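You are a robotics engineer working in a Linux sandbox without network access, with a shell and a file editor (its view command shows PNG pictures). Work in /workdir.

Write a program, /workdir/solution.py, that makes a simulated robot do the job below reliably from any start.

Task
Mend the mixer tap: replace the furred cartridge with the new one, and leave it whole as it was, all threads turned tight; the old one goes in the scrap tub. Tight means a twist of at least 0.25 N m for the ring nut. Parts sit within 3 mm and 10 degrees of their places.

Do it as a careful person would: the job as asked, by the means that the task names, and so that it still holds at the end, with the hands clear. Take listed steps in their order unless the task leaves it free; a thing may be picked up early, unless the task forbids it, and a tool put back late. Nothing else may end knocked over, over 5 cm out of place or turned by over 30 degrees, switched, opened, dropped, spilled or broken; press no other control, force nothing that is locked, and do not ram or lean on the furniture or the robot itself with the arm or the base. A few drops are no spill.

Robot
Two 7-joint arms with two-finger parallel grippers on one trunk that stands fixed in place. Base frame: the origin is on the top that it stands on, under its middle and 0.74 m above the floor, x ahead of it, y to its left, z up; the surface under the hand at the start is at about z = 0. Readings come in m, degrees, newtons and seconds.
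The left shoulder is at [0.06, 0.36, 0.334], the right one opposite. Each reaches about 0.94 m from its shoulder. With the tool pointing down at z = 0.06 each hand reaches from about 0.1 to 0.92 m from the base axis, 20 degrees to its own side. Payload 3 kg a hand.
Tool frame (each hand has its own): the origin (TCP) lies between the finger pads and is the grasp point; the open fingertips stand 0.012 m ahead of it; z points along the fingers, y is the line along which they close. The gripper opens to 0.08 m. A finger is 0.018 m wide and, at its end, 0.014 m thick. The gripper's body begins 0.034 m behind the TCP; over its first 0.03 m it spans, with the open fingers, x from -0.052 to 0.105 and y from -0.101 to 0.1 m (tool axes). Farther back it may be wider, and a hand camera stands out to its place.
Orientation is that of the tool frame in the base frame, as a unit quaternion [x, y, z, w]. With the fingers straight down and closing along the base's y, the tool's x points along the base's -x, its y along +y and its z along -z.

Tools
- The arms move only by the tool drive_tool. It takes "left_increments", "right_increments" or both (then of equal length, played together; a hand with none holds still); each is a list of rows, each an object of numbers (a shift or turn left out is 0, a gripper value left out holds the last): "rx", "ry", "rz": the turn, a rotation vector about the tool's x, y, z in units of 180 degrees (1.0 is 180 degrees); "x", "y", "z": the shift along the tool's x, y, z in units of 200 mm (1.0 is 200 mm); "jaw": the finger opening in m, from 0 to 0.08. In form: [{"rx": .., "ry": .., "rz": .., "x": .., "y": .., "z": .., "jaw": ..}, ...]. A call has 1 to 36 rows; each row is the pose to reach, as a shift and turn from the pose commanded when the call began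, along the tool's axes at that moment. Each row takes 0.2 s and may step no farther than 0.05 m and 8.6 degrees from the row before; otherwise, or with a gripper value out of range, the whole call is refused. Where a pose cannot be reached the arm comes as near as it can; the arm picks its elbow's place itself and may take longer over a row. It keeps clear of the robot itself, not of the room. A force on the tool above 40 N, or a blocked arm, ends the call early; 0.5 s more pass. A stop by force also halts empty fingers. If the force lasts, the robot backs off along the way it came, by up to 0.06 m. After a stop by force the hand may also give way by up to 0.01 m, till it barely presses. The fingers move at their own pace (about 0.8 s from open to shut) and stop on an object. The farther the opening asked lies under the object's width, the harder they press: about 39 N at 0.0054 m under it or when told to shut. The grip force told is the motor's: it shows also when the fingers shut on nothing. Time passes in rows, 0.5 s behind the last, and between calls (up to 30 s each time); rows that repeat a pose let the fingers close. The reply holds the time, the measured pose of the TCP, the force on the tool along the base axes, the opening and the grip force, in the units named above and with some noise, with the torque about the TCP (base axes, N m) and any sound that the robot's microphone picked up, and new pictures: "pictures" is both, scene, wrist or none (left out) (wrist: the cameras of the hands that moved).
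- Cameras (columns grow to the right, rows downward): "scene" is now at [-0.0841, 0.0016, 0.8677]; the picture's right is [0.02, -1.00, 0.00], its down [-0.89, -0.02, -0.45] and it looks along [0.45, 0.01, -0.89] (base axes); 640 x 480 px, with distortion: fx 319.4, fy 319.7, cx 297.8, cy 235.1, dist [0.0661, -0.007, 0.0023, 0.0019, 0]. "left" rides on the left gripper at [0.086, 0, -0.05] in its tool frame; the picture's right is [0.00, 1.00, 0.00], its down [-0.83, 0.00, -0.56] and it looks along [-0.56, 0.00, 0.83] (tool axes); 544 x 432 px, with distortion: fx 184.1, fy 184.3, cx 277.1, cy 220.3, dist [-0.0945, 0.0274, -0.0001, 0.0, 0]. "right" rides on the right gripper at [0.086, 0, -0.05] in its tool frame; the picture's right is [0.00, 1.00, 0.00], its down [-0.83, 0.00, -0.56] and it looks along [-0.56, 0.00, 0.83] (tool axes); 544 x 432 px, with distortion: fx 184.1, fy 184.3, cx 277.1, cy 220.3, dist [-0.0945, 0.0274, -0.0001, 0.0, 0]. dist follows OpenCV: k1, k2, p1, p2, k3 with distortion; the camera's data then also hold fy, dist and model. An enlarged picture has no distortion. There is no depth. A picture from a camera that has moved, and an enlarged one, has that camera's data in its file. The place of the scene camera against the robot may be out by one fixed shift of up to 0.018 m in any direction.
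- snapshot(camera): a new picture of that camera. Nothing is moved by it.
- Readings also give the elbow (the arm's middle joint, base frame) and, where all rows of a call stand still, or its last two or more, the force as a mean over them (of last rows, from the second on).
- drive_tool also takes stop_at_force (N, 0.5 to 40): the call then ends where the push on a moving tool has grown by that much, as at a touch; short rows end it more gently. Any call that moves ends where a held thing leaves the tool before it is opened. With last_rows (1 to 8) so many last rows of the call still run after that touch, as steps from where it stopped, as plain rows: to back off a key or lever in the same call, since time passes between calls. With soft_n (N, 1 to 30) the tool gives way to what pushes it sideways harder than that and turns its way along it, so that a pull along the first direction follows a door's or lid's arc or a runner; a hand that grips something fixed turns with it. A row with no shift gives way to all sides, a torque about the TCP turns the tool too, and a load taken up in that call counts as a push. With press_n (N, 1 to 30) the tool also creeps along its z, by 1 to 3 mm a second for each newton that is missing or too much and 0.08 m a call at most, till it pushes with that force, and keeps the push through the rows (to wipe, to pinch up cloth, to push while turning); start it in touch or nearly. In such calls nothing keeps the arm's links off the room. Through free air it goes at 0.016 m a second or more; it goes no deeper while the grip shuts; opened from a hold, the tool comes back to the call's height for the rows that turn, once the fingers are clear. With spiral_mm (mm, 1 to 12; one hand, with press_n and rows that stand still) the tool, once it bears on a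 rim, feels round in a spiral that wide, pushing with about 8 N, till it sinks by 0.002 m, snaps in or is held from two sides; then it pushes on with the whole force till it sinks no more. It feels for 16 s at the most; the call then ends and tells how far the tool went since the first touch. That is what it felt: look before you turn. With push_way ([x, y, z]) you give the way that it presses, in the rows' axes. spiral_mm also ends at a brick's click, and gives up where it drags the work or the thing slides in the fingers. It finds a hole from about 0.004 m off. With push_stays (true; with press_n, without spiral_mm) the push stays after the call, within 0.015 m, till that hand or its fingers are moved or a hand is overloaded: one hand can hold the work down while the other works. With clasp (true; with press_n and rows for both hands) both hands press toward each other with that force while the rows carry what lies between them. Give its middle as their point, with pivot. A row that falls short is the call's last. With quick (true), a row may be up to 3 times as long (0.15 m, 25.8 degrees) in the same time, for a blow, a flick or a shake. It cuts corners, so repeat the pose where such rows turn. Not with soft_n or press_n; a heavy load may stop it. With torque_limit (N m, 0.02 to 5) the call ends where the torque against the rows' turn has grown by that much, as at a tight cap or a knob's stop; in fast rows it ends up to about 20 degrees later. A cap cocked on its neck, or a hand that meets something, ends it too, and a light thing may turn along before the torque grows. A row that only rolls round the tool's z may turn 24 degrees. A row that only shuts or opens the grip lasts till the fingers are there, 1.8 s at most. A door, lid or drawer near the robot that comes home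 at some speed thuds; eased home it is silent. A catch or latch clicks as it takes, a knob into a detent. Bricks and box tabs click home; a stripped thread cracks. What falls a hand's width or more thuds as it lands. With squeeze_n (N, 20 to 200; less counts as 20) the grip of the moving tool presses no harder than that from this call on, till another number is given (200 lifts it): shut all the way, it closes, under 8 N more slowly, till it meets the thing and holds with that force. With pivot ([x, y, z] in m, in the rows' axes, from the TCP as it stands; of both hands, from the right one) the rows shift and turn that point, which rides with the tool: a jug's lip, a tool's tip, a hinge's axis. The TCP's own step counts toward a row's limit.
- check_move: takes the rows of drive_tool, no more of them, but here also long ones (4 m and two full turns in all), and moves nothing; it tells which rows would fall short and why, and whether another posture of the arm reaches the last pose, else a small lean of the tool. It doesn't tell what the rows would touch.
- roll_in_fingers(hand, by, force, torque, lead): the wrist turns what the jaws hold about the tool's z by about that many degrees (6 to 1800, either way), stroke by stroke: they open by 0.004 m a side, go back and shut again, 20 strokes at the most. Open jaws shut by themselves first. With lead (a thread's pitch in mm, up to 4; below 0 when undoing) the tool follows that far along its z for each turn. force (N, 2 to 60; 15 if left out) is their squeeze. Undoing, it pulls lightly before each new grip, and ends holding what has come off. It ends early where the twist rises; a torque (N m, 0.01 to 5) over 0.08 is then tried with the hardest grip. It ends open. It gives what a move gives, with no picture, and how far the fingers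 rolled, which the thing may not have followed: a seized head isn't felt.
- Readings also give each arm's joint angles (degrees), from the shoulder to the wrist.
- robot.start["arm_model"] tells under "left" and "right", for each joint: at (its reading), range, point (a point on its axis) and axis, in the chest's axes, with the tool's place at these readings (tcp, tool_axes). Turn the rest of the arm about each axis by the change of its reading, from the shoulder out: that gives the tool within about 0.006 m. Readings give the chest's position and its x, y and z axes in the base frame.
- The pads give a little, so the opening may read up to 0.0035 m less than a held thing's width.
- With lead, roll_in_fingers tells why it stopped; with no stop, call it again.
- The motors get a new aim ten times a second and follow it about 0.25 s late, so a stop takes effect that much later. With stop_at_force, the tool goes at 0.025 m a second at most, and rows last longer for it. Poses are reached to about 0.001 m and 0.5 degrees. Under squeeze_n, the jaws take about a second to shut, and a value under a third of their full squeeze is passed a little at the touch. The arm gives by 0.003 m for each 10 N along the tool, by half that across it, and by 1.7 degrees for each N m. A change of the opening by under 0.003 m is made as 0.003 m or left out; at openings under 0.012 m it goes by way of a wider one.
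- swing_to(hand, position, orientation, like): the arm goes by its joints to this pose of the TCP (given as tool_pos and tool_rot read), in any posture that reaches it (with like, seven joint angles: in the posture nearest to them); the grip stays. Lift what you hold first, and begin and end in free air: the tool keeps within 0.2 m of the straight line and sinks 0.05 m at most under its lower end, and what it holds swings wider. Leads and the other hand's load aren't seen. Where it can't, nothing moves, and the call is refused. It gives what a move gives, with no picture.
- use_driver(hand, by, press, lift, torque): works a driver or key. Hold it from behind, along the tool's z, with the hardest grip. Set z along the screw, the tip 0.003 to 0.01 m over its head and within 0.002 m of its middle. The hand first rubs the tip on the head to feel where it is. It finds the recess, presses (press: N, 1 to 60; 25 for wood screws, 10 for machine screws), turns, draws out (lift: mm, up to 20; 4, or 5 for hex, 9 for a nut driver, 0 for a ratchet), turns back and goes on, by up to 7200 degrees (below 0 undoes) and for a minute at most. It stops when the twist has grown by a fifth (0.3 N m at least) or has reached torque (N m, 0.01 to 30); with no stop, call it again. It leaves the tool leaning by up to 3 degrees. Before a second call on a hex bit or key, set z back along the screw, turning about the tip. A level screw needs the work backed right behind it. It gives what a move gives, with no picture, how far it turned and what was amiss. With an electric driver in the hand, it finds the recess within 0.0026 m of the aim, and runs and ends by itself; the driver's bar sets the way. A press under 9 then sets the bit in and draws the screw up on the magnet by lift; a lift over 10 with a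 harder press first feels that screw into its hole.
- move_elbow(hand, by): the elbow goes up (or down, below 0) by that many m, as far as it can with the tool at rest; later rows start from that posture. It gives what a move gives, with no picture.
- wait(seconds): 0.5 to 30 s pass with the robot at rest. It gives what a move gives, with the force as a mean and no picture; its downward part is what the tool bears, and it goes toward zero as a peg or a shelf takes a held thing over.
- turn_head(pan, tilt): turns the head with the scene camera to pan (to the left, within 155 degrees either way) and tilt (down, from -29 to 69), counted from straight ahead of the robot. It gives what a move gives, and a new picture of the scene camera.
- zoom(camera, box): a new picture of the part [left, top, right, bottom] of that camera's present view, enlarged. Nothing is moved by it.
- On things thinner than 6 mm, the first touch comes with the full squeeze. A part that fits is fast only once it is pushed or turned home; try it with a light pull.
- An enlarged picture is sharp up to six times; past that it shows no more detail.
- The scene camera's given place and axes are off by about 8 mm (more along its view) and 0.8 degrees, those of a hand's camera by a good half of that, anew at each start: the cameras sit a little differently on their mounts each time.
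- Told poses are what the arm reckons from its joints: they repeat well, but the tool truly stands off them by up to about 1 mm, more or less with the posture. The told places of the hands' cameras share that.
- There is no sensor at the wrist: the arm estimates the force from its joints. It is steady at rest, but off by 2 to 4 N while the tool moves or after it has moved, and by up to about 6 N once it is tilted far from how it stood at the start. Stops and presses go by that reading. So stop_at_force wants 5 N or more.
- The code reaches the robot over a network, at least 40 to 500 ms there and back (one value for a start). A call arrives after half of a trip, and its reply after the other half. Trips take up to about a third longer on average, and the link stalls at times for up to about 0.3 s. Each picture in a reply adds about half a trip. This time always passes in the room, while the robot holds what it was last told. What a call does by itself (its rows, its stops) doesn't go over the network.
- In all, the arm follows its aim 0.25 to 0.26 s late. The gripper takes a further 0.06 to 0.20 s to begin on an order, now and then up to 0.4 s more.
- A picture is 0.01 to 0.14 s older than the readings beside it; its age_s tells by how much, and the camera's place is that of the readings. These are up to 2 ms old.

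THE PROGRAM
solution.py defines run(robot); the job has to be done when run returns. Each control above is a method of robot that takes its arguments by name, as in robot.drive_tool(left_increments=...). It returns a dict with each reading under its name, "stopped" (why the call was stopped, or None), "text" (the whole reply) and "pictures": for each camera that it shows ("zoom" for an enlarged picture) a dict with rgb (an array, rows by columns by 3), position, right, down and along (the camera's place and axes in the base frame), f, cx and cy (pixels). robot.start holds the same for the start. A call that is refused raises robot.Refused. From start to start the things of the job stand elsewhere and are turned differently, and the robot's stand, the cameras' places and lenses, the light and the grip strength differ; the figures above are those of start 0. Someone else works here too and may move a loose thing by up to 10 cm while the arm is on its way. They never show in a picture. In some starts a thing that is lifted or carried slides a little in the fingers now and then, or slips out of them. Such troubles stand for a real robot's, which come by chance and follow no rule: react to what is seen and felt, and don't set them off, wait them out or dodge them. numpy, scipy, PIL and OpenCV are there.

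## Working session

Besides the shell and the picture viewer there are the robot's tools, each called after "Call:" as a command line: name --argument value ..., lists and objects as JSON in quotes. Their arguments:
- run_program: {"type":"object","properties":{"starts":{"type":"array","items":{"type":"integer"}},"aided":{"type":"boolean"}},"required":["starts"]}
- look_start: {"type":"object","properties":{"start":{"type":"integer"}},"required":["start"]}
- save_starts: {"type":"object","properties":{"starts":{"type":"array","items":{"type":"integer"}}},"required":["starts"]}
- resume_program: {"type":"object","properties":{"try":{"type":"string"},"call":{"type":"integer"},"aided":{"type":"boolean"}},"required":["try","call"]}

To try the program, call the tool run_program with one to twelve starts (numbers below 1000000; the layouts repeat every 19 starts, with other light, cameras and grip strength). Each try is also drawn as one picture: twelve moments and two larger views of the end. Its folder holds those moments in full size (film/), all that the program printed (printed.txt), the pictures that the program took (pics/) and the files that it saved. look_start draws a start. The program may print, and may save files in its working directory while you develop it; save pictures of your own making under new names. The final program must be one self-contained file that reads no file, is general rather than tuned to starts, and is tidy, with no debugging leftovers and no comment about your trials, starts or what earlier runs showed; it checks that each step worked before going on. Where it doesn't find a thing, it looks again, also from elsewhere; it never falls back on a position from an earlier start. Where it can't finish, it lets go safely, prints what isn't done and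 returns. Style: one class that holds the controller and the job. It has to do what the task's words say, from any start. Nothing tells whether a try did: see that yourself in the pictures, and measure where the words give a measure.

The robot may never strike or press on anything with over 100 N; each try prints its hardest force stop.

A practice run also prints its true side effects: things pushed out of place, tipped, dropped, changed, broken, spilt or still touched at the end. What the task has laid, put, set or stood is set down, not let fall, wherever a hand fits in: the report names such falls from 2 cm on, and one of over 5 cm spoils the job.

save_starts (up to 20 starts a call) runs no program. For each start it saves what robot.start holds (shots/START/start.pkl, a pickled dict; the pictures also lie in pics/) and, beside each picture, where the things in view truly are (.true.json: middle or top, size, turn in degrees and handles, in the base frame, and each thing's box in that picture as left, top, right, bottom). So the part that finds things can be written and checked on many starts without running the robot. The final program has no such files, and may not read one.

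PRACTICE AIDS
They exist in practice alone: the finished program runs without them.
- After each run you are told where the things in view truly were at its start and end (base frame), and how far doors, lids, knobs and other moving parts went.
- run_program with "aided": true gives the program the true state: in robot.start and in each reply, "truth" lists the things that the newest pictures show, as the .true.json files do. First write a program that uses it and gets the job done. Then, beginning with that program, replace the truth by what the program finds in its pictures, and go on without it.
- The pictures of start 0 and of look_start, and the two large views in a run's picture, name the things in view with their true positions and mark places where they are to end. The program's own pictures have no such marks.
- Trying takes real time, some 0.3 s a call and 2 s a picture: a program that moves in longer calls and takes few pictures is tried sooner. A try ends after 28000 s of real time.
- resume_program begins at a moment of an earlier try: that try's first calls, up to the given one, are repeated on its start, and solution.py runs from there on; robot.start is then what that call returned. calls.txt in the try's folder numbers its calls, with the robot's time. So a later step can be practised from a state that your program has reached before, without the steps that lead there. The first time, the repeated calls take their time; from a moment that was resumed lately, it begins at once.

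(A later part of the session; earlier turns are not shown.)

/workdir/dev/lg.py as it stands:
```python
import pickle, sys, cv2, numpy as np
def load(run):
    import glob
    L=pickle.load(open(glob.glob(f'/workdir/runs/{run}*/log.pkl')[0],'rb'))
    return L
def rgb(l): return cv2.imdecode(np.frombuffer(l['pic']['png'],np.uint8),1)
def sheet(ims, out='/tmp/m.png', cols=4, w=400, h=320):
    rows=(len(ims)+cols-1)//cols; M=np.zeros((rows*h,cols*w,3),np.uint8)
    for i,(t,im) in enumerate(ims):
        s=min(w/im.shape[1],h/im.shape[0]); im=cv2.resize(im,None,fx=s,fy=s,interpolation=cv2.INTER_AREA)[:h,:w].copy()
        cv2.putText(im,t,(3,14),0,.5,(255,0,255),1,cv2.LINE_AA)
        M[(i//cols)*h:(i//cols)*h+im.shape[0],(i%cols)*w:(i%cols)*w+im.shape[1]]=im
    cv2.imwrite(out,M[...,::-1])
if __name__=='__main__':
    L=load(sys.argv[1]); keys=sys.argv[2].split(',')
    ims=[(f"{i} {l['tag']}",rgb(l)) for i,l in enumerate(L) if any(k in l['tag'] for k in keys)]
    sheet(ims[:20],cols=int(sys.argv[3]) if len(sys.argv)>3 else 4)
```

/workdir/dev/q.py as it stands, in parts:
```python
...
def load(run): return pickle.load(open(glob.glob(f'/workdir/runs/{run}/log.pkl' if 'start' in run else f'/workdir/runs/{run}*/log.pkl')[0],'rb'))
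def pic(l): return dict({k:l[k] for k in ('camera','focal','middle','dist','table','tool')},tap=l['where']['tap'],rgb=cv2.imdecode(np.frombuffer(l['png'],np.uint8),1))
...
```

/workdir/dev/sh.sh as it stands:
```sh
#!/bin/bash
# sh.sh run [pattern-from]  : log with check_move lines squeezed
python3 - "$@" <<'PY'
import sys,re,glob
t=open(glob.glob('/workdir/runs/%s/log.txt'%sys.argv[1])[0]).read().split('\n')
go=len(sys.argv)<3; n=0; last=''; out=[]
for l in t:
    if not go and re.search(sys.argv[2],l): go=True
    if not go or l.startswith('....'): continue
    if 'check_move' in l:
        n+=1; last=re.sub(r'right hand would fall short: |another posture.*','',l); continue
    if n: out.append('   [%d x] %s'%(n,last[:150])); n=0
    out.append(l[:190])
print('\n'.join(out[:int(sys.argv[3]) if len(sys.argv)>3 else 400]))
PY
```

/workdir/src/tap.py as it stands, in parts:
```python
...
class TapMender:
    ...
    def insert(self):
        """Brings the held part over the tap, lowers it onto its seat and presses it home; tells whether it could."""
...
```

```bash
cd /workdir; dev/sh.sh 040_start217 'DROPPED' 75 | grep -v "options\|drive_tool"; echo; dev/sh.sh 040_start215 "DROPPED \('nut" 62 | grep -v "SHIFTED"
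```

```text
 375.4 #211   DROPPED ('nut', 'set_down') [ 0.5105 -0.1454  0.1371 78.4503  0.125 ]
Trying again: the nut slipped out of the fingers.
 383.6 #218   sift nut [[0.485, -0.115]] [0.72] -> [([0.488, -0.115, 0.015], 180)]
 389.4 #222   inspect nut [ 0.4881 -0.1148  0.    ] [0.89] q 0.89 at [ 0.4885 -0.1136  0.0145] yaw -0.0 tilt 180.0 | err [0.5 0.4 0.3] yaw 134 tilt 180
 393.3 #226   inspect nut [ 0.4885 -0.1136  0.    ] [] q 0.90 at [ 0.4886 -0.1135  0.0145] yaw 0.0 tilt 180.0 | err [0.6 0.5 0.3] yaw 134 tilt 180
 393.3 #227   grasp nut [-45.     -30.       0.0724] [  0.4886  -0.1135   0.0559 -45.     -30.    ]
 403.1 #229   POSTURE False move_elbow [87.2, 22.5, -50.9, 139.7, -31.0, 25.6, 112.1] ['pick']
 405.8 #232   look nut q 0.80 at [ 0.4884 -0.1135  0.0143] yaw 0.0 tilt 180.0 | err [0.4 0.5 0.1] yaw 134 tilt 180
 419.4 #242   hold nut q 0.72 seen-grasp [ 0.3 -0.  -0.4] pitch 149.8  err [0.2 0.3 0. ] yaw 134 tilt 180
   [4 x]  423.2 #249       check_move row 22, 23, 24, 25 (row 22: joint 6 at its end (1 is at the shoulder); short by 0.051 m and 14.0 degrees; 
 435.3 #254   hold nut q 0.75 seen-grasp [-0.1 -0.   1.4] pitch 146.1  err [1.3 0.1 0.1] yaw 86 tilt 93
 435.3 #254   SLID 1.3 [-0.4  0.   1.8] [ 0.   3.7 -0. ]
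 440.9 #256   descend True over 1.1 side [0.3 0. ] [  0.565   -0.38     0.0246 150.      57.0918]
 453.5 #266   inspect nut [ 0.5736 -0.3849  0.    ] [0.44 0.44] q 0.64 at [ 0.5953 -0.3921  0.0149] yaw -0.1 tilt 172.9
 461.9 #271   inspect nut [ 0.5961 -0.3925  0.    ] [] q 0.85 at [ 0.5965 -0.3924  0.0149] yaw -0.1 tilt 172.9
 461.9 #272   grasp nut [135.     -15.       0.0727] [  0.5972  -0.3929   0.0579 134.9099 -15.    ]
 466.6 #275   look nut q 0.69 at [ 0.5964 -0.3927  0.0159] yaw -0.0 tilt 172.9
 476.9 #282   hold nut q 0.63 seen-grasp [ 1.3 -0.   0.1] pitch 163.4  err [ 1.2 -1.   1.7] yaw -72 tilt 180
   [2 x]  480.8 #287       check_move row 31, 32, 33, 34, 35 (row 31: joint 5 at its end (1 is at the shoulder); short by 0.005 m and 1.0 degrees; 
 491.7 #293   hold nut q 0.75 seen-grasp [-1.8 -0.6  3.1] pitch 165.7  err [0.7 1.4 1.2] yaw -143 tilt 106
 491.7 #293   SLID 1.1 [ 0.3 -0.6  0.4] [-0.  -2.3 -0. ]
 496.9 #295   descend True over 2.7 side [-0.2  0.5] [ 0.355  -0.425   0.0261 90.     59.6043]
 505.1 #301   inspect nut [ 0.3554 -0.4305  0.    ] [0.26] NOT SEEN q 0.26 {'name': 'ring nut', 'centre': [0.353, -0.462, 0.007], 'size': [0.049, 0.049, 0.014], 'yaw': -70.0, 'tilt': 180, 'f
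 509.9 #306   sift nut [[0.355, -0.465]] [0.8] -> [([0.353, -0.462, 0.015], 180)]
 520.0 #314   inspect nut [ 0.3526 -0.4623  0.    ] [0.88 0.78] q 0.78 at [ 0.3528 -0.4619  0.0145] yaw -0.0 tilt 180.0 | err [-0.2  0.1  0.3] yaw -20 tilt 180
 526.0 #319   inspect nut [ 0.3528 -0.4619  0.    ] [] q 0.88 at [ 0.3528 -0.4618  0.0145] yaw 0.0 tilt 180.0 | err [-0.2  0.2  0.3] yaw -20 tilt 180
 526.0 #320   grasp nut [ 75.     -30.       0.0724] [  0.3528  -0.4618   0.0559  75.     -30.    ]
 534.6 #325   look nut q 0.77 at [ 0.3535 -0.4617  0.0149] yaw -0.0 tilt 180.0 | err [0.5 0.3 0.7] yaw -20 tilt 180
 540.9 #329   hold nut q 0.72 seen-grasp [-0.1 -0.3  0.4] pitch 149.8  err [0.6 0.3 0.7] yaw -20 tilt 180
 554.8 #338   hold nut q 0.77 seen-grasp [-2.3  0.4  3.7] pitch 146.5  err [ 0.6 -0.1 -0.2] yaw -8 tilt 93
 554.8 #338   SLID 1.7 [-0.4  0.7  1.8] [ 0.   3.3 -0. ]
 560.4 #340   descend True over 1.3 side [0.5 1.1] [ 0.37   -0.5     0.0244 -0.     56.9446]
 572.6 #350   inspect nut [ 0.3607 -0.4983  0.    ] [0.34 0.25] NOT SEEN q 0.25 {'name': 'ring nut', 'centre': [0.361, -0.499, 0.025], 'size': [0.049, 0.049, 0.014], 'yaw': -93.0, 'tilt': 93
 577.7 #355   sift nut [[0.33, -0.505], [0.21, -0.11]] [0.76] -> [([0.33, -0.505, 0.015], 180)]
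 587.5 #363   inspect nut [ 0.3296 -0.5055  0.    ] [0.88 0.84] q 0.84 at [ 0.3302 -0.5056  0.0145] yaw -0.0 tilt 180.0
 593.3 #368   inspect nut [ 0.3302 -0.5056  0.    ] [] q 0.89 at [ 0.3303 -0.5056  0.0145] yaw -0.0 tilt 180.0
 593.3 #369   grasp nut [ 75.     -30.       0.0724] [  0.3303  -0.5056   0.0559  75.     -30.    ]
 600.3 #372   look nut q 0.82 at [ 0.3304 -0.5057  0.0147] yaw -0.0 tilt 180.0
 606.2 #376   hold nut q 0.70 seen-grasp [-0.3 -0.2  0.5] pitch 149.4  err [ 0.2 -0.6  0.4] yaw 42 tilt 180
 619.2 #385   hold nut q 0.71 seen-grasp [-0.5 -0.2  0.6] pitch 149.3  err [ 0.2 -0.6  0.7] yaw 163 tilt 93
 624.9 #387   descend True over 1.6 side [ 0.3 -0.5] [ 0.385  -0.5     0.0241  0.     56.5606]
 633.1 #393   inspect nut [ 0.3765 -0.5005  0.    ] [0.32] NOT SEEN q 0.32 {'name': 'ring nut', 'centre': [0.376, -0.5, 0.025], 'size': [0.049, 0.049, 0.014], 'yaw': 96.0, 'tilt': 93, 'foot_
 637.9 #398   sift nut [[0.345, -0.505]] [0.77] -> [([0.345, -0.503, 0.015], 180)]
 647.8 #406   inspect nut [ 0.3446 -0.503   0.    ] [0.88 0.85] q 0.85 at [ 0.3452 -0.5033  0.0145] yaw -0.0 tilt 180.0
 653.8 #411   inspect nut [ 0.3452 -0.5033  0.    ] [] q 0.87 at [ 0.3452 -0.5033  0.0145] yaw -0.0 tilt 180.0
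 653.8 #412   grasp nut [ 45.     -30.       0.0724] [  0.3452  -0.5033   0.0559  45.     -30.    ]
 660.3 #415   look nut q 0.79 at [ 0.3454 -0.5035  0.0148] yaw 0.0 tilt 180.0
 674.2 #425   hold nut q 0.74 seen-grasp [-0.4  0.2  0.5] pitch 149.6  err [ 0.4 -0.4  0.5] yaw 108 tilt 180
 686.9 #434   hold nut q 0.77 seen-grasp [-2.1 -0.2  3.5] pitch 146.3  err [ 0.2 -0.3  0.8] yaw 175 tilt 93
 686.9 #434   SLID 1.6 [-0.4 -0.5  1.9] [-0.   3.4 -0. ]
 692.6 #436   descend True over 1.4 side [0.5 0.3] [ 0.385  -0.515   0.0242  0.     56.814 ]
 705.1 #446   inspect nut [ 0.3753 -0.5151  0.    ] [0.45 0.46] q 0.71 at [ 0.3534 -0.5068  0.0154] yaw -0.0 tilt 174.8
 715.8 #451   inspect nut [ 0.3528 -0.5071  0.    ] [] q 0.85 at [ 0.353  -0.5067  0.0154] yaw -0.0 tilt 174.8
 715.8 #452   grasp nut [ 30.     -15.       0.0727] [  0.3524  -0.507    0.0576  29.9583 -15.    ]
 720.3 #455   look nut q 0.69 at [ 0.353  -0.5068  0.0154] yaw -0.0 tilt 174.8
 731.9 #463   hold nut q 0.61 seen-grasp [ 1.7 -0.2 -0.1] pitch 162.8  err [ 0.2 -0.7  1.2] yaw 171 tilt 180
 744.5 #472   hold nut q 0.69 seen-grasp [-1.5 -0.3  2.9] pitch 165.4  err [ 1.3 -0.3  0.6] yaw 180 tilt 104
 744.5 #472   SLID 1.1 [ 0.3 -0.2  0.4] [-0.  -2.6 -0. ]
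 750.1 #474   descend True over 1.2 side [0.4 0. ] [ 0.4    -0.515   0.0267  0.     60.6514]
 762.2 #484   inspect nut [ 0.3942 -0.5152  0.    ] [0.33 0.25] NOT SEEN q 0.25 {'name': 'ring nut', 'centre': [0.363, -0.517, 0.007], 'size': [0.049, 0.049, 0.014], 'yaw': 79.0, 'tilt': 180
 767.3 #489   sift nut [[0.36, -0.52]] [0.76] -> [([0.363, -0.517, 0.015], 180)]
 777.0 #497   inspect nut [ 0.3635 -0.5173  0.    ] [0.89 0.87] q 0.87 at [ 0.3635 -0.5177  0.0145] yaw -0.0 tilt 180.0 | err [ 0.5 -0.7  0.3] yaw -169 tilt 180

 491.8 #326   DROPPED ('nut', 'insert') [ 0.4114  0.0042  0.159   0.2683 -0.0714]
Trying again: the nut slipped out of the fingers.
 498.8 #333   sift nut [[0.52, -0.01]] [0.54] -> [([0.519, -0.018, 0.024], 90)]
 509.6 #341   inspect nut [ 0.5225 -0.0118  0.    ] [0.82 0.7 ] q 0.76 at [ 0.5183 -0.0194  0.0243] yaw 63.6 tilt 90.0 | err [ 0.6 -0.9  0.3] yaw 2 tilt 88
 513.4 #345   inspect nut [ 0.5216 -0.0129  0.    ] [] q 0.81 at [ 0.5181 -0.0191  0.0243] yaw 63.6 tilt 90.0 | err [ 0.3 -0.6  0.3] yaw 2 tilt 88
 513.4 #345   options nut 8 [[1018.163, 120.0, 45.0, 0.045], [1050.169, 120.0, 45.0, 0.061], [1108.395, -75.0, -15.0, 0.047]]
 513.4 #346   grasp nut [120.      45.       0.0447] [  0.5213  -0.0126   0.0886 183.5625  45.    ]
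 520.0 #349   look nut q 0.70 at [ 0.5181 -0.0193  0.0257] yaw 63.6 tilt 90.0 | err [ 0.4 -0.8  1.7] yaw 2 tilt 88
 524.4 #351       drive_tool stopped in row 12 : force z 0.0413 F [-1.1, 3.2, 0.8] w 0.0444
 526.4 #352       drive_tool stopped in row 6 : force z 0.0359 F [0.4, 2.8, 0.4] w 0.0444
 528.3 #353       drive_tool stopped in row 6 : force z 0.0325 F [0.8, 3.0, 1.1] w 0.0444
 530.7 #355   descend False over -1.5 side [0.  0.1] [  0.5214  -0.0128   0.0287 183.6064  45.    ]
Trying again: the fingers met something over the nut.
 537.6 #361   inspect nut [ 0.5214 -0.0128  0.    ] [] q 0.80 at [ 0.5182 -0.0192  0.0257] yaw 63.4 tilt 90.0 | err [ 0.5 -0.7  1.7] yaw 1 tilt 88
 537.6 #361   options nut 6 [[1332.65, -60.0, -15.0, 0.057], [1359.121, -60.0, -30.0, 0.06], [1372.65, -60.0, -15.0, 0.041]]
 537.6 #362   grasp nut [-60.     -15.       0.0572] [  0.5215  -0.0127   0.09     3.4472 -15.    ]
 546.1 #365   look nut q 0.72 at [ 0.5178 -0.0189  0.0246] yaw 63.5 tilt 90.0 | err [ 0.  -0.5  0.6] yaw 1 tilt 88
Trying again: the fingers did not close on the nut.
 571.2 #384   inspect nut [ 0.521  -0.0125  0.    ] [0.47 0.43] q 0.72 at [ 0.5128  0.0101 -0.    ] yaw 0.1 tilt 0.4 | err [0.8 0.1 0.2] yaw -79 tilt 180
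 571.2 #384   options nut 2 [[252.298, -165.0, 45.0, 0.056], [431.487, -165.0, 45.0, 0.072]]
 571.2 #385   grasp nut [-165.       45.        0.0565] [  0.5127   0.01     0.0556 195.0763  45.    ]
 579.8 #388   look nut q 0.76 at [0.5128 0.01   0.0002] yaw 0.1 tilt 0.4 | err [ 0.8 -0.1  0.4] yaw -79 tilt 180
 587.4 #394   hold nut q 0.76 seen-grasp [-0.9  0.  -0.5] pitch 48.8  err [ 0.8 -0.1  0.4] yaw -79 tilt 180
 599.5 #404   hold nut q 0.81 seen-grasp [-2.3 -0.  -0.5] pitch 53.5  err [-0.3 -0.4 -0.2] yaw -80 tilt 180
 599.5 #404   SLID 0.7 [-0.4  0.  -0.6] [-0.  -4.7  0. ]
 604.7 #406       drive_tool stopped in row 8 : force z 0.0158 F [1.7, 1.0, 0.8] w 0.0477
 604.7 #406   descend True over 0.4 side [ 0.  -0.3] [  0.61    -0.38     0.0154 120.      44.6838]
 611.5 #412   inspect nut [ 0.61   -0.3803  0.    ] [] q 0.85 at [ 0.61   -0.3796  0.0005] yaw -74.7 tilt 4.5
 615.3 #417   inspect nut [ 0.6102 -0.3801  0.    ] [] q 0.86 at [ 0.6098 -0.3794  0.0005] yaw -74.7 tilt 4.5
 615.3 #417   options nut 120 [[9.994, 0.0, 0.0, 0.073], [14.528, 15.0, 0.0, 0.072], [20.282, 30.0, 0.0, 0.073]]
 615.3 #418   grasp nut [0.     0.     0.0731] [  0.6104  -0.3805   0.0568 -74.6931  -0.    ]
 624.0 #422   look nut q 0.72 at [ 0.6098 -0.3795  0.0003] yaw -74.7 tilt 4.5
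 629.8 #426   hold nut q 0.65 seen-grasp [-0.4  0.1 -0.1] pitch 0.3  err [0.2 0.1 0.5] yaw -80 tilt 180
 640.3 #433   hold nut q 0.64 seen-grasp [-0.6  0.1  0.1] pitch 0.1  err [0.2 0.3 0.1] yaw -79 tilt 176
 646.9 #436       drive_tool stopped in row 16 : force z 0.1681 F [1.5, 2.0, 0.8] w 0.0481
 650.1 #437       drive_tool stopped in row 13 : force z 0.1523 F [2.0, 2.4, 0.9] w 0.0481
 651.5 #438       drive_tool stopped in row 4 : force z 0.1522 F [1.6, 2.2, 1.5] w 0.0481
 651.5 #438   descend False over 10.1 side [1.  0.9] [ 0.3552  0.1     0.1421 -0.0136 -4.5725]
 657.8 #439       drive_tool the right tool went since the first touch: [-0.0001, -0.0018, -0.0003] | stopped in row 9 : it sank and bears again, or is held from two sides; the commanded pos
 661.0 #441       drive_tool stopped in row 7 : force z 0.1518 F [1.3, 2.0, -0.5] w 0.0481
 661.0 #441   descend True over 9.7 side [0.3 0.1] [ 0.3559  0.0989  0.1421 -0.0136 -4.5725]
 686.8 #450       drive_tool stopped in row 8 : the torque grew by the amount asked; the commanded pose is now the measured one z 0.1452 F [2.7, 3.3, 0.4] w 0.0492
 709.1 #467   tighten by 32 twist 0.22 [0.1, 0.1, 0.16, 0.14, 0.18, 0.11, 0.05, 0.17, 0.1, 0.07, -0.06, -0.07, -0.11, -0.04, -0.07, -0.05, -0.05] grip 37.7
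 761.0 #483       drive_tool stopped in row 10 : the torque grew by the amount asked; the commanded pose is now the measured one z 0.1428 F [3.2, 1.9, 0.3] w 0.0477
 783.6 #500   tighten by 32 twist 0.17 [-0.06, -0.05, -0.06, 0.03, 0.02, -0.07, -0.01, -0.01, -0.06, -0.05, 0.04, 0.07, 0.13, 0.09, 0.1, -0.06, -0.05] grip 38.2
 961.1 #556       drive_tool stopped in row 22 : the torque grew by the amount asked; the commanded pose is now the measured one z 0.1414 F [3.1, 3.3, 0.9] w 0.0492
 983.4 #573   tighten by 32 twist 0.20 [0.09, 0.01, -0.06, -0.03, 0.03, 0.12, 0.14, 0.1, -0.03, -0.11, -0.09, -0.07, -0.05, -0.08, -0.05, -0.06, -0.07] grip 37.5
Trying again: the nut does not turn tight.
1011.9 #583   options nut 152 [[7.25, 0.0, 0.0, 0.073], [12.25, -15.0, 0.0, 0.072], [12.25, 15.0, 0.0, 0.072]]
1011.9 #584   grasp nut [0.     0.     0.0726] [ 0.3554  0.1     0.1863  0.2604 -0.    ]
1015.4 #587   look nut q 0.47 at [0.3627 0.1006 0.1313] yaw 0.3 tilt 0.0 | err [ 7.7  0.6 -5.5] yaw -80 tilt 180
1035.1 #600   hold nut q 0.42 seen-grasp [-5.4  0.1  3. ] pitch 2.8  err [ 1.6  0.1 -5.6] yaw -44 tilt 180
1046.2 #608   hold nut q 0.63 seen-grasp [-0.1  0.1 -5.1] pitch 1.6  err [-0.7 -0.6 -4.8] yaw -44 tilt 180
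1046.2 #608   SLID 5.2 [ 0.2  0.1 -5.3] [ 0.   1.6 -0. ]
1054.0 #613   hold nut q 0.62 seen-grasp [-0.6  0.  -0.2] pitch 0.2  err [-0.7 -0.1  0.3] yaw -44 tilt 178
```

```bash
cd /workdir; dev/sh.sh 040_start210 "DROPPED \('adapter', 'insert" 48 | grep -v "POSTURE" | cut -c1-170; echo; dev/sh.sh 040_start213 'STEP take_off ring' 16;  echo; dev/sh.sh 040_start216 'STEP put_on handle' 40; grep -a "40 N\|above 40\|stopped in row.*force on the tool" runs/040_start216/log.txt | cut -c1-250
```

```text
 924.6 #630   DROPPED ('adapter', 'insert') [ 0.3523 -0.2231  0.1107 -0.9011  0.1085]
Trying again: the adapter slipped out of the fingers.
 933.9 #639   sift adapter [[0.355, -0.235], [0.49, 0.145], [0.485, 0.115], [0.355, -0.045]] [0.77] -> [([0.351, -0.241, 0.011], 90)]
 939.8 #643   inspect adapter [ 0.3546 -0.2338  0.004 ] [0.8] q 0.80 at [ 0.3517 -0.2406  0.0114] yaw 64.8 tilt 90.0 | err [ 0.1 -0.3 -0.6] yaw -48 tilt 90
 942.7 #647   inspect adapter [ 0.3551 -0.2333  0.004 ] [] q 0.79 at [ 0.3513 -0.2401  0.0114] yaw 65.0 tilt 90.0 | err [-0.3  0.1 -0.6] yaw -48 tilt 90
 942.7 #647   IN THE WAY old cartridge of adapter
 948.1 #653   inspect old cartridge [ 0.3253 -0.2325  0.004 ] [] q 0.73 at [ 0.3251 -0.233   0.004 ] yaw 25.2 tilt 0.2 | err [-0.1 -0.5 -0.5] yaw 0 tilt 0
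 948.1 #653   options old cartridge 104 [[54.182, 0.0, 0.0, 0.049], [59.537, 15.0, 0.0, 0.049], [59.813, -15.0, 0.0, 0.049]]
 948.1 #654   grasp old cartridge [0.     0.     0.0491] [ 0.3251 -0.2329  0.123  25.246  -0.    ]
 955.0 #659   look old cartridge q 0.83 at [ 0.3249 -0.2329  0.0051] yaw 25.2 tilt 0.2 | err [-0.3 -0.3  0.6] yaw 0 tilt 0
 960.7 #663   hold old cartridge q 0.91 seen-grasp [-0.4  0.   1.5] pitch 0.3  err [-0.4 -0.1  0.6] yaw 0 tilt 0
 970.6 #672   hold old cartridge q 0.84 seen-grasp [-1.4  0.   1.6] pitch 0.6  err [-0.2  0.5  0.9] yaw 0 tilt 0
 975.7 #675       drive_tool stopped in row 7 : force z 0.0589 F [-2.6, -1.4, 0.8] w 0.024
 975.7 #675   descend True over 1.2 side [0.6 0.4] [ 0.37   -0.47    0.0577 -0.1993  0.2897]
 979.1 #678   look old cartridge q 0.83 at [ 0.3712 -0.4696  0.    ] yaw -0.0 tilt 0.1 | err [-0.1 -0.7 -0.5] yaw -0 tilt 0
 984.0 #682   inspect adapter [ 0.3547 -0.2329  0.004 ] [] q 0.81 at [ 0.3512 -0.24    0.0114] yaw 64.8 tilt 90.0 | err [-0.4  0.2 -0.6] yaw -35 tilt 90
 984.0 #682   options adapter 4 [[1244.825, -120.0, 0.0, 0.045], [1244.825, 60.0, 0.0, 0.045], [1841.831, 45.0, 15.0, 0.046]]
 984.0 #683   grasp adapter [-120.        0.        0.0452] [  0.3546  -0.2328   0.0589 -55.185   -0.    ]
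 991.0 #686   look adapter q 0.68 at [ 0.3517 -0.24    0.0116] yaw 64.9 tilt 90.0 | err [ 0.1  0.2 -0.4] yaw -35 tilt 90
1004.6 #693   SHIFTED tub ((0.308, -0.241, 0.02), 26.0) ((0.303, -0.257, 0.02), 35.0)
1004.6 #694   hold adapter q 0.53 seen-grasp [-2.  -1.6 -0.4] pitch 90.0  err [ 0.3  2.7 -0.4] yaw 180 tilt 90
1006.3 #695   SHIFTED tub ((0.303, -0.257, 0.02), 35.0) ((0.303, -0.256, 0.031), 35.0)
1007.8 #696   SHIFTED tub ((0.303, -0.256, 0.031), 35.0) ((0.304, -0.256, 0.07), 35.0)
1007.8 #697   SHIFTED tub ((0.304, -0.256, 0.07), 35.0) ((0.303, -0.256, 0.07), 35.0)
1011.2 #700   SHIFTED tub ((0.303, -0.256, 0.07), 35.0) ((0.194, -0.151, 0.061), 90.0)
1012.2 #702   hold adapter q 0.23 seen-grasp [-2.2 -1.8 -0.5] pitch 90.0  err [-2.9  1.6 -0.6] yaw 90 tilt 89
1012.2 #702   GRASP UNSEEN
1015.0 #703   SHIFTED tub ((0.194, -0.151, 0.061), 90.0) ((0.194, -0.151, 0.022), 90.0)
1016.5 #704   SHIFTED tub ((0.194, -0.151, 0.022), 90.0) ((0.194, -0.152, 0.02), 90.0)
1016.5 #704       drive_tool stopped in row 4 : force z 0.0172 F [-1.4, -0.9, 6.0] w 0.0186
1016.5 #704   descend True over 4.2 side [-0.7 -1.2] [ 0.205  -0.095   0.013   0.      1.0946]
1026.2 #714   inspect adapter [ 0.2038 -0.0962  0.    ] [0.62 0.38] q 0.47 at [ 0.2055 -0.1039  0.0118] yaw 89.3 tilt 90.3 | err [-0.4  2.1 -0.3] yaw 88 tilt 90
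1037.0 #723   inspect adapter [ 0.2056 -0.0959  0.    ] [0.62 0.4 ] q 0.48 at [ 0.2059 -0.1039  0.0118] yaw 89.5 tilt 90.3 | err [-0.1  2.1 -0.3] yaw 89 tilt 90
1037.0 #723   options adapter 138 [[290.44, 165.0, -30.0, 0.042], [307.578, -90.0, 0.0, 0.04], [307.578, 90.0, 0.0, 0.04]]
   [1 x] 1037.0 #724       check_move row 7, 8, 9, 10, 11, 12, 13, 14, 15, 16, 17, 18, 19, 20, 21, 22, 23, 24, 25, 26, 27, 28, 29, 30, 31, 32 (row 7: the arm w
1037.0 #725   grasp adapter [165.     -30.       0.0424] [  0.2059  -0.0959   0.0601 254.5378 -30.    ]
1055.7 #731   LOSE adapter ['pick', 'look']
1055.7 #731   look adapter NOT SEEN q 0.08
Trying again: the adapter is no longer where it was.

 172.5 #125 STEP take_off ring
 172.5 #125   options ring 152 [[5.0, 0.0, 0.0, 0.048], [10.0, -15.0, 0.0, 0.048], [10.0, 15.0, 0.0, 0.048]]
 172.5 #126   grasp ring [0.     0.     0.0484] [ 0.3049  0.0498  0.206   0.0293 -0.    ]
 181.8 #131   look ring q 0.70 at [0.3053 0.0499 0.153 ] yaw 0.0 tilt 0.0 | err [ 0.3 -0.1  0. ] yaw 0 tilt 0
 185.7 #133   POSTURE True drive_tool [-48.8, -12.8, 109.5, 141.1, 20.6, 36.3, 44.3] ['pick']
 188.4 #136   hold ring q 0.63 seen-grasp [ 0.1 -0.1 -0. ] pitch 0.2  err [-0.1  0.1  0. ] yaw 0 tilt 0
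 191.9 #138   POSTURE False drive_tool [-24.1, -3.6, 83.5, 140.5, 5.5, 39.9, 55.0] ['pick']
 198.4 #141       drive_tool stopped in row 18 : the arm was blocked (arm near the robot's body); the commanded pose is now the measured one z 0.0627 F [0.5, 2.8, -0.3] w 0.0239
Trying again: the arm was stopped on its way: stopped in row 18 (right hand): the arm was blocked (arm near the robot's body); the commanded pose is now the measured one.
 206.5 #147   hold ring q 0.79 seen-grasp [ 0.1 -0.1 -0. ] pitch 0.4  err [-0.5  0.4  0.1] yaw 0 tilt 0
 211.8 #149       drive_tool stopped in row 8 : force z 0.0127 F [-0.8, 0.0, 0.5] w 0.0239
 211.8 #149   descend True over 0.0 side [-0.4  0.2] [ 0.355  -0.455   0.0127  0.1147 -0.1147]
 215.1 #152   look ring q 0.92 at [ 0.3551 -0.4548  0.    ] yaw 0.1 tilt 0.1 | err [ 0.1  0.2 -0. ] yaw 0 tilt 0
 215.1 #152 STEP take_off dome
 215.1 #152   options dome 152 [[17.0, 0.0, 0.0, 0.08], [22.0, -15.0, 0.0, 0.08], [22.0, 15.0, 0.0, 0.08]]
 215.1 #153   grasp dome [0.     0.     0.0798] [ 0.3049  0.0498  0.192   0.0293 -0.    ]

 892.5 #603 STEP put_on handle
 897.3 #607   inspect handle [ 0.129  -0.0001  0.    ] [] q 0.85 at [0.1288 0.0001 0.    ] yaw -65.9 tilt 0.0 | err [-0.1 -0.5 -0. ] yaw 0 tilt 0
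 897.3 #607   options handle 78 [[20.5, -15.0, 0.0, 0.07], [25.5, -30.0, 0.0, 0.07], [30.5, -45.0, 0.0, 0.07]]
   [4 x]  897.3 #611       check_move row 33 (row 33: the arm would meet the robot's body; short by 0.024 m and 0.0 degrees; no clear posture reaches the last 
 897.3 #612   grasp handle [-120.      0.      0.08] [  0.1288   0.0001   0.075  174.0886  -0.    ]
 902.6 #615   look handle q 0.80 at [ 0.1288  0.     -0.0002] yaw -65.9 tilt 0.0 | err [-0.1 -0.7 -0.2] yaw 0 tilt 0
 914.5 #625   hold handle q 0.39 seen-grasp [-2.   0.1 -0.5] pitch 0.7  err [ 7.9  2.3 -0.2] yaw -9 tilt 0
 922.9 #632   hold handle q 0.49 seen-grasp [-2.2  0.1 -0.5] pitch 0.5  err [ 0.9  8.1 -0. ] yaw -9 tilt 0
 922.9 #632   SLID 4.9 [ 0.1  0.  -1.8] [ -0.1   0.4 -10.1]
 925.7 #636   hold handle q 0.42 seen-grasp [-2.3  0.1  1.4] pitch 0.5  err [1.7 1.  1.3] yaw 0 tilt 0
 925.7 #636   SLID 0.8 [-0. -0.  0.] [ 0.  -0.   0.1]
 928.4 #640   hold handle q 0.42 seen-grasp [-2.2  0.1  1.4] pitch 0.5  err [1.7 1.2 1.1] yaw 0 tilt 0
 928.4 #640   SLID 0.8 [0. 0. 0.] [-0.  0. -0.]
 934.5 #645   hold handle q 0.53 seen-grasp [-2.2  0.1  1.3] pitch 0.5  err [ 2.6 -1.2  1.2] yaw 1 tilt 0
 934.5 #645   SLID 0.7 [-0.  0. -0.] [ 0.  -0.   0.3]
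 939.2 #647       drive_tool stopped in row 7 : force z 0.0193 F [1.9, -2.1, 0.5] w 0.0461
 939.2 #647   descend True over 1.2 side [-0.1  0.5] [  0.22     0.055    0.0181 170.1383  -0.5235]
 942.4 #650   look handle q 0.68 at [0.2178 0.0556 0.    ] yaw -60.2 tilt 0.1 | err [-0.3 -0.8  0. ] yaw -0 tilt 0
 945.5 #654   inspect handle [0.2178 0.0556 0.    ] [] q 0.79 at [0.2179 0.0559 0.    ] yaw -60.2 tilt 0.1 | err [-0.2 -0.4  0. ] yaw -0 tilt 0
 945.5 #654   options handle 78 [[30.536, 45.0, 0.0, 0.07], [34.382, -45.0, 0.0, 0.07], [35.541, 60.0, 0.0, 0.08]]
 945.5 #655   grasp handle [45.      0.      0.0698] [  0.2179   0.0559   0.075  -15.1741  -0.    ]
 953.0 #659   look handle q 0.77 at [0.2179 0.0559 0.0002] yaw -60.3 tilt 0.1 | err [-0.2 -0.4  0.2] yaw -0 tilt 0
 959.7 #664   hold handle q 0.67 seen-grasp [0.2 0.1 0.2] pitch 0.0  err [-0.3 -0.7  0.2] yaw -0 tilt 0
 967.6 #671   hold handle q 0.64 seen-grasp [-0.   0.1  0.3] pitch 0.1  err [0.8 0.4 0.9] yaw -0 tilt 0
 973.0 #673       drive_tool stopped in row 15 : force z 0.1772 F [2.4, -1.5, 1.2] w 0.0458
 973.0 #673   descend True over 1.5 side [0.1 0.5] [ 0.3546  0.2001  0.1757 45.4107  0.03  ]
 976.8 #674       drive_tool heard: snap | stopped in row 16 : force z 0.176 F [0.4, -1.5, 2.3] w 0.0458
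 976.8 #674   pressed by 1.2 of 1.5 [0.4, -1.5, 2.3]
 987.5 #684   on tap? handle q 0.75 at [0.3547 0.2004 0.156 ] yaw 0.0 tilt 0.0 | err [0.2 0.4 0. ] yaw 0 tilt 0
 987.5 #684   SEATED handle [-0.1  0.1  0. ]
 987.5 #684 STEP withdraw
The tap is whole again with the new cartridge in it, and the old one is in the tub.
real 967 s cpu 69 s

 882.6 #593       drive_tool stopped in row 16 : the force on the tool passed its limit at 40 N (the readings are from after the stop); the commanded pose is now the measured one z 0.1796 F [0.0, -2.9, 3.1] w 0.0151
```

```bash
cd /workdir; dev/sh.sh 040_start218 "DROPPED" 14 | cut -c1-220; dev/sh.sh 040_start220 "DROPPED \('nut" 14 | cut -c1-220; python - <<'E'
import sys; sys.path.insert(0,'/workdir/dev')
from q import *
ims=[]
for run,a,b in (('040_start218',310,330),('040_start220',404,425)):
    ls=[l for l in load(run) if a<=l['call']<=b][:4]
    ims+=[('#%d %s'%(l['call'],l['tag']),pic(l)['rgb']) for l in ls]
sheet(ims,cols=4,w=400,h=320)
E
```

```text
 531.5 #310   DROPPED ('new cartridge', 'insert') [ 0.355   0.0998  0.2047  0.0212 -0.1341]
Trying again: the new cartridge slipped out of the fingers.
 545.4 #320   on tap? new cartridge NOT SEEN q 0.23 {'name': 'new cartridge', 'centre': [0.376, 0.105, 0.157], 'size': [0.035, 0.037, 0.079], 'yaw': -84.0, 'tilt': 68, 'foot_top_z': [0.121, 
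 550.7 #325   sift new cartridge [[0.435, 0.12]] [0.21] -> []
 557.2 #330   sift new cartridge [[0.43, 0.105]] [0.28] -> []
   [8 x]  557.2 #338       check_move row 30, 31 (row 30: the arm is stretched; short by 0.02 m and 1.0 degrees; no clear posture reaches the last pose from he
 567.5 #343   sift new cartridge [[0.44, 0.0]] [0.25] -> []
 574.0 #348   sift new cartridge [[0.31, 0.145]] [0.07] -> []
 582.1 #352   sift new cartridge [] [] -> []
 587.1 #359   sift new cartridge [[0.42, 0.095], [0.42, 0.065], [0.39, 0.24]] [0.09 0.09 0.19] -> []
 597.9 #363   sift new cartridge [] [] -> []
 603.2 #367   sift new cartridge [] [] -> []
 608.4 #371   sift new cartridge [[0.371, -0.254]] [0.21] -> []
Trying again: the new cartridge is nowhere to be seen.
 639.3 #404   DROPPED ('nut', 'set_down') [  0.3026   0.0427   0.1983 117.5943   0.146 ]
Trying again: the nut slipped out of the fingers.
 646.0 #410   sift nut [] [] -> []
 649.2 #414   sift nut [] [] -> []
 654.9 #420   sift nut [] [] -> []
 659.0 #425   sift nut [[0.355, -0.235]] [0.02] -> []
 664.6 #427   POSTURE False drive_tool [49.2, 54.5, 56.0, 54.0, -54.2, 104.8, -37.0] []
 665.7 #429   sift nut [] [] -> []
   [2 x]  665.7 #431       check_move row 30, 31 (row 30: the arm is stretched; short by 0.016 m and 1.0 degrees; no clear posture reaches the last pose from h
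 669.5 #435   sift nut [] [] -> []
 674.5 #437   POSTURE True drive_tool [-71.4, 60.6, 135.7, 155.4, -47.9, 96.7, -28.4] []
 678.0 #441   sift nut [] [] -> []
 684.8 #448   sift nut [[0.355, -0.245]] [0.06] -> []
 691.9 #454   sift nut [[0.347, -0.233]] [0.04] -> []
```

View /tmp/m.png

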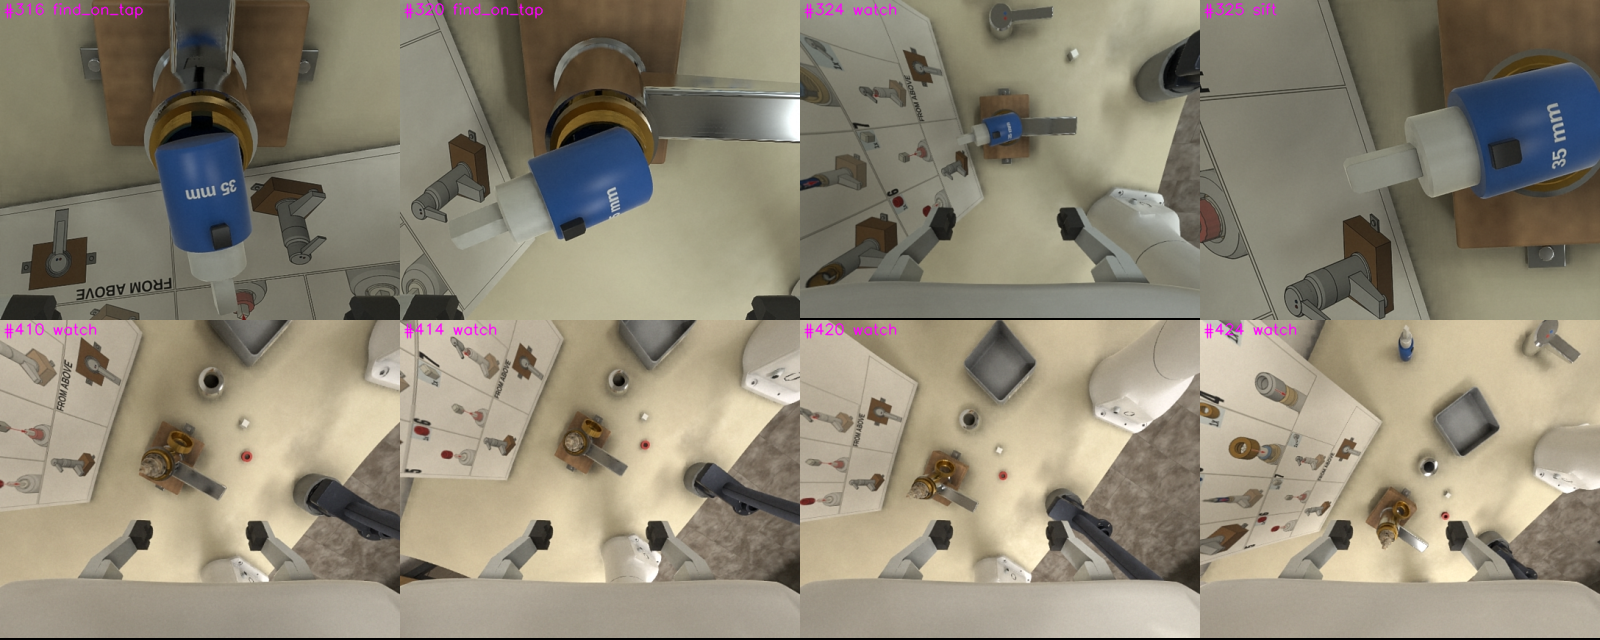

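```bash
cd /workdir; grep -a "slipped" runs/*/printed.txt | cut -c1-120 | grep -v "^runs/03[4-7]\|^runs/040"; for r in 036_start8:146 040_start212:229 040_start216:151; do echo "== $r"; grep -a -B4 -A7 "left the tool" runs/${r%:*}/log.txt | cut -c1-200; done; ls runs | cut -d_ -f1 | sort | uniq -c | tr '\n' ' '
```

```text
runs/032_start1/printed.txt:Trying again: the ring slipped out of the fingers.
== 036_start8:146
 167.8 #133   grasp dome [0.     0.     0.0788] [ 0.3546  0.1004  0.192  -0.4984 -0.    ]
 174.0 #136   look dome q 0.63 at [0.3547 0.1005 0.118 ] yaw -0.5 tilt 0.0 | err [-0.3  0.5  0. ] yaw -0 tilt 0
 180.8 #141   hold dome q 0.65 seen-grasp [ 0.1 -0.  -0.3] pitch 0.2  err [-0.4  0.3  0. ] yaw -0 tilt 0
 182.5 #142       drive_tool heard: pop z 0.1546 F [-0.3, 1.3, -1.3] w 0.0549
 188.6 #146       drive_tool heard: thud | stopped in row 9 : the held thing left the tool; the commanded pose is now the measured one z 0.1489 F [-1.7, 0.4, -1.6] w 0.0
Trying again: the dome slipped out of the fingers.
 195.4 #153   sift dome [[0.305, -0.085], [0.205, -0.105], [0.425, 0.095]] -> [(np.float64(0.7), [0.315, -0.079, 0.034], 180)]
 199.7 #157   inspect dome [ 0.3149 -0.0787  0.    ] q 0.61 at [ 0.3145 -0.0806  0.    ] yaw -0.0 tilt 0.0
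 199.7 #157 STEP take_off nut
 199.7 #158   grasp nut [0.    0.    0.072] [ 0.3546  0.1004  0.1818 -0.4984 -0.    ]
 204.5 #161   look nut q 0.72 at [0.3545 0.1006 0.1268] yaw -0.5 tilt 0.0
 325.7 #221   hold nut q 0.73 seen-grasp [ 0.4 -0.1 -0. ] pitch 0.0
== 040_start212:229
 234.4 #161   options nut 152 [[7.25, 0.0, 0.0, 0.073], [12.25, -15.0, 0.0, 0.072], [12.25, 15.0, 0.0, 0.072]]
 234.4 #162   grasp nut [0.     0.     0.0726] [ 0.3547  0.15    0.1818 -0.3475 -0.    ]
 245.2 #165   look nut q 0.66 at [0.3547 0.1502 0.1268] yaw -0.3 tilt 0.0 | err [-0.3  0.2  0. ] yaw -0 tilt 0
 384.4 #228   hold nut q 0.63 seen-grasp [ 0.9  0.1 -0.7] pitch 0.3  err [-0.4  0.4  0.1] yaw 40 tilt 0
 387.3 #229       drive_tool stopped in row 4 : the held thing left the tool; the commanded pose is now the measured one z 0.1656 F [-2.5, -1.4, 1.8] w 0.009
Trying again: the nut slipped out of the fingers.
 403.8 #240   on tap? nut q 0.72 at [0.3551 0.1498 0.1316] yaw -0.3 tilt 0.0 | err [ 0.1 -0.2 -0.1] yaw -131 tilt 0
 403.8 #240   options nut 152 [[7.25, 0.0, 0.0, 0.073], [12.25, -15.0, 0.0, 0.072], [12.25, 15.0, 0.0, 0.072]]
 403.8 #241   grasp nut [0.     0.     0.0726] [ 0.3551  0.1498  0.1866 -0.3475 -0.    ]
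 407.9 #244   look nut q 0.69 at [0.3547 0.1501 0.1316] yaw -0.3 tilt 0.0 | err [-0.3  0.1 -0.1] yaw -131 tilt 0
 441.7 #261   hold nut q 0.64 seen-grasp [0.6 0.2 0.3] pitch 0.0  err [-0.5 -0.   1.1] yaw -95 tilt 0
 456.5 #269   hold nut q 0.73 seen-grasp [0.6 0.1 0.4] pitch 0.1  err [-0.9 -0.   1.1] yaw -94 tilt 0
== 040_start216:151
 174.6 #138   options new cartridge 106 [[39.5, 0.0, 0.0, 0.049], [44.5, -15.0, 0.0, 0.049], [49.5, -30.0, 0.0, 0.049]]
 174.6 #139   grasp new cartridge [0.    0.    0.049] [  0.2202   0.0866   0.119  106.1452  -0.    ]
 180.0 #142   look new cartridge q 0.80 at [0.2201 0.0865 0.0004] yaw 106.4 tilt 0.0 | err [-0.6  0.2 -0.1] yaw 0 tilt 0
 185.9 #146   hold new cartridge q 0.76 seen-grasp [-0.7  0.1  0.7] pitch 0.5  err [-0.3  0.3 -0.1] yaw 0 tilt 0
 191.5 #151       drive_tool stopped in row 6 : the held thing left the tool; the commanded pose is now the measured one z 0.1029 F [-0.8, -1.1, 0.8] w 0.0
Trying again: the new cartridge slipped out of the fingers.
 200.1 #157   inspect adapter [0.2719 0.0957 0.    ] [] q 0.66 at [0.2783 0.1002 0.0074] yaw -144.9 tilt 90.0 | err [-0.2  0.6 -0.6] yaw 179 tilt 90
 200.1 #157   options adapter 54 [[141.126, -180.0, -30.0, 0.039], [144.389, 0.0, 45.0, 0.039], [181.126, -180.0, -30.0, 0.023]]
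 200.1 #158   grasp adapter [-180.      -30.        0.0389] [  0.2718   0.0956   0.0559  35.0654 -30.    ]
 205.7 #159   POSTURE True drive_tool [116.5, 25.8, -34.4, 143.0, 66.0, -9.7, -15.1] ['pick']
 209.0 #162   POSTURE False drive_tool [94.9, 31.8, -14.5, 142.7, 47.2, -20.1, 1.1] ['pick']
 209.0 #163   look adapter q 0.61 at [0.2781 0.1005 0.0078] yaw -144.4 tilt 90.0 | err [-0.4  0.8 -0.2] yaw 180 tilt 90
      1 002       1 003       1 004       1 005       1 006       1 007       1 008       1 009       1 010       1 011       1 012       1 013       1 014       3 015       1 016       1 017       1 018       1 019       2 020       4 021       3 022       1 023       6 024       1 025       1 026       1 027       2 028       1 029       1 030       1 031       8 032      12 033       1 034       8 036      10 037       8 038       4 039      12 040 
```

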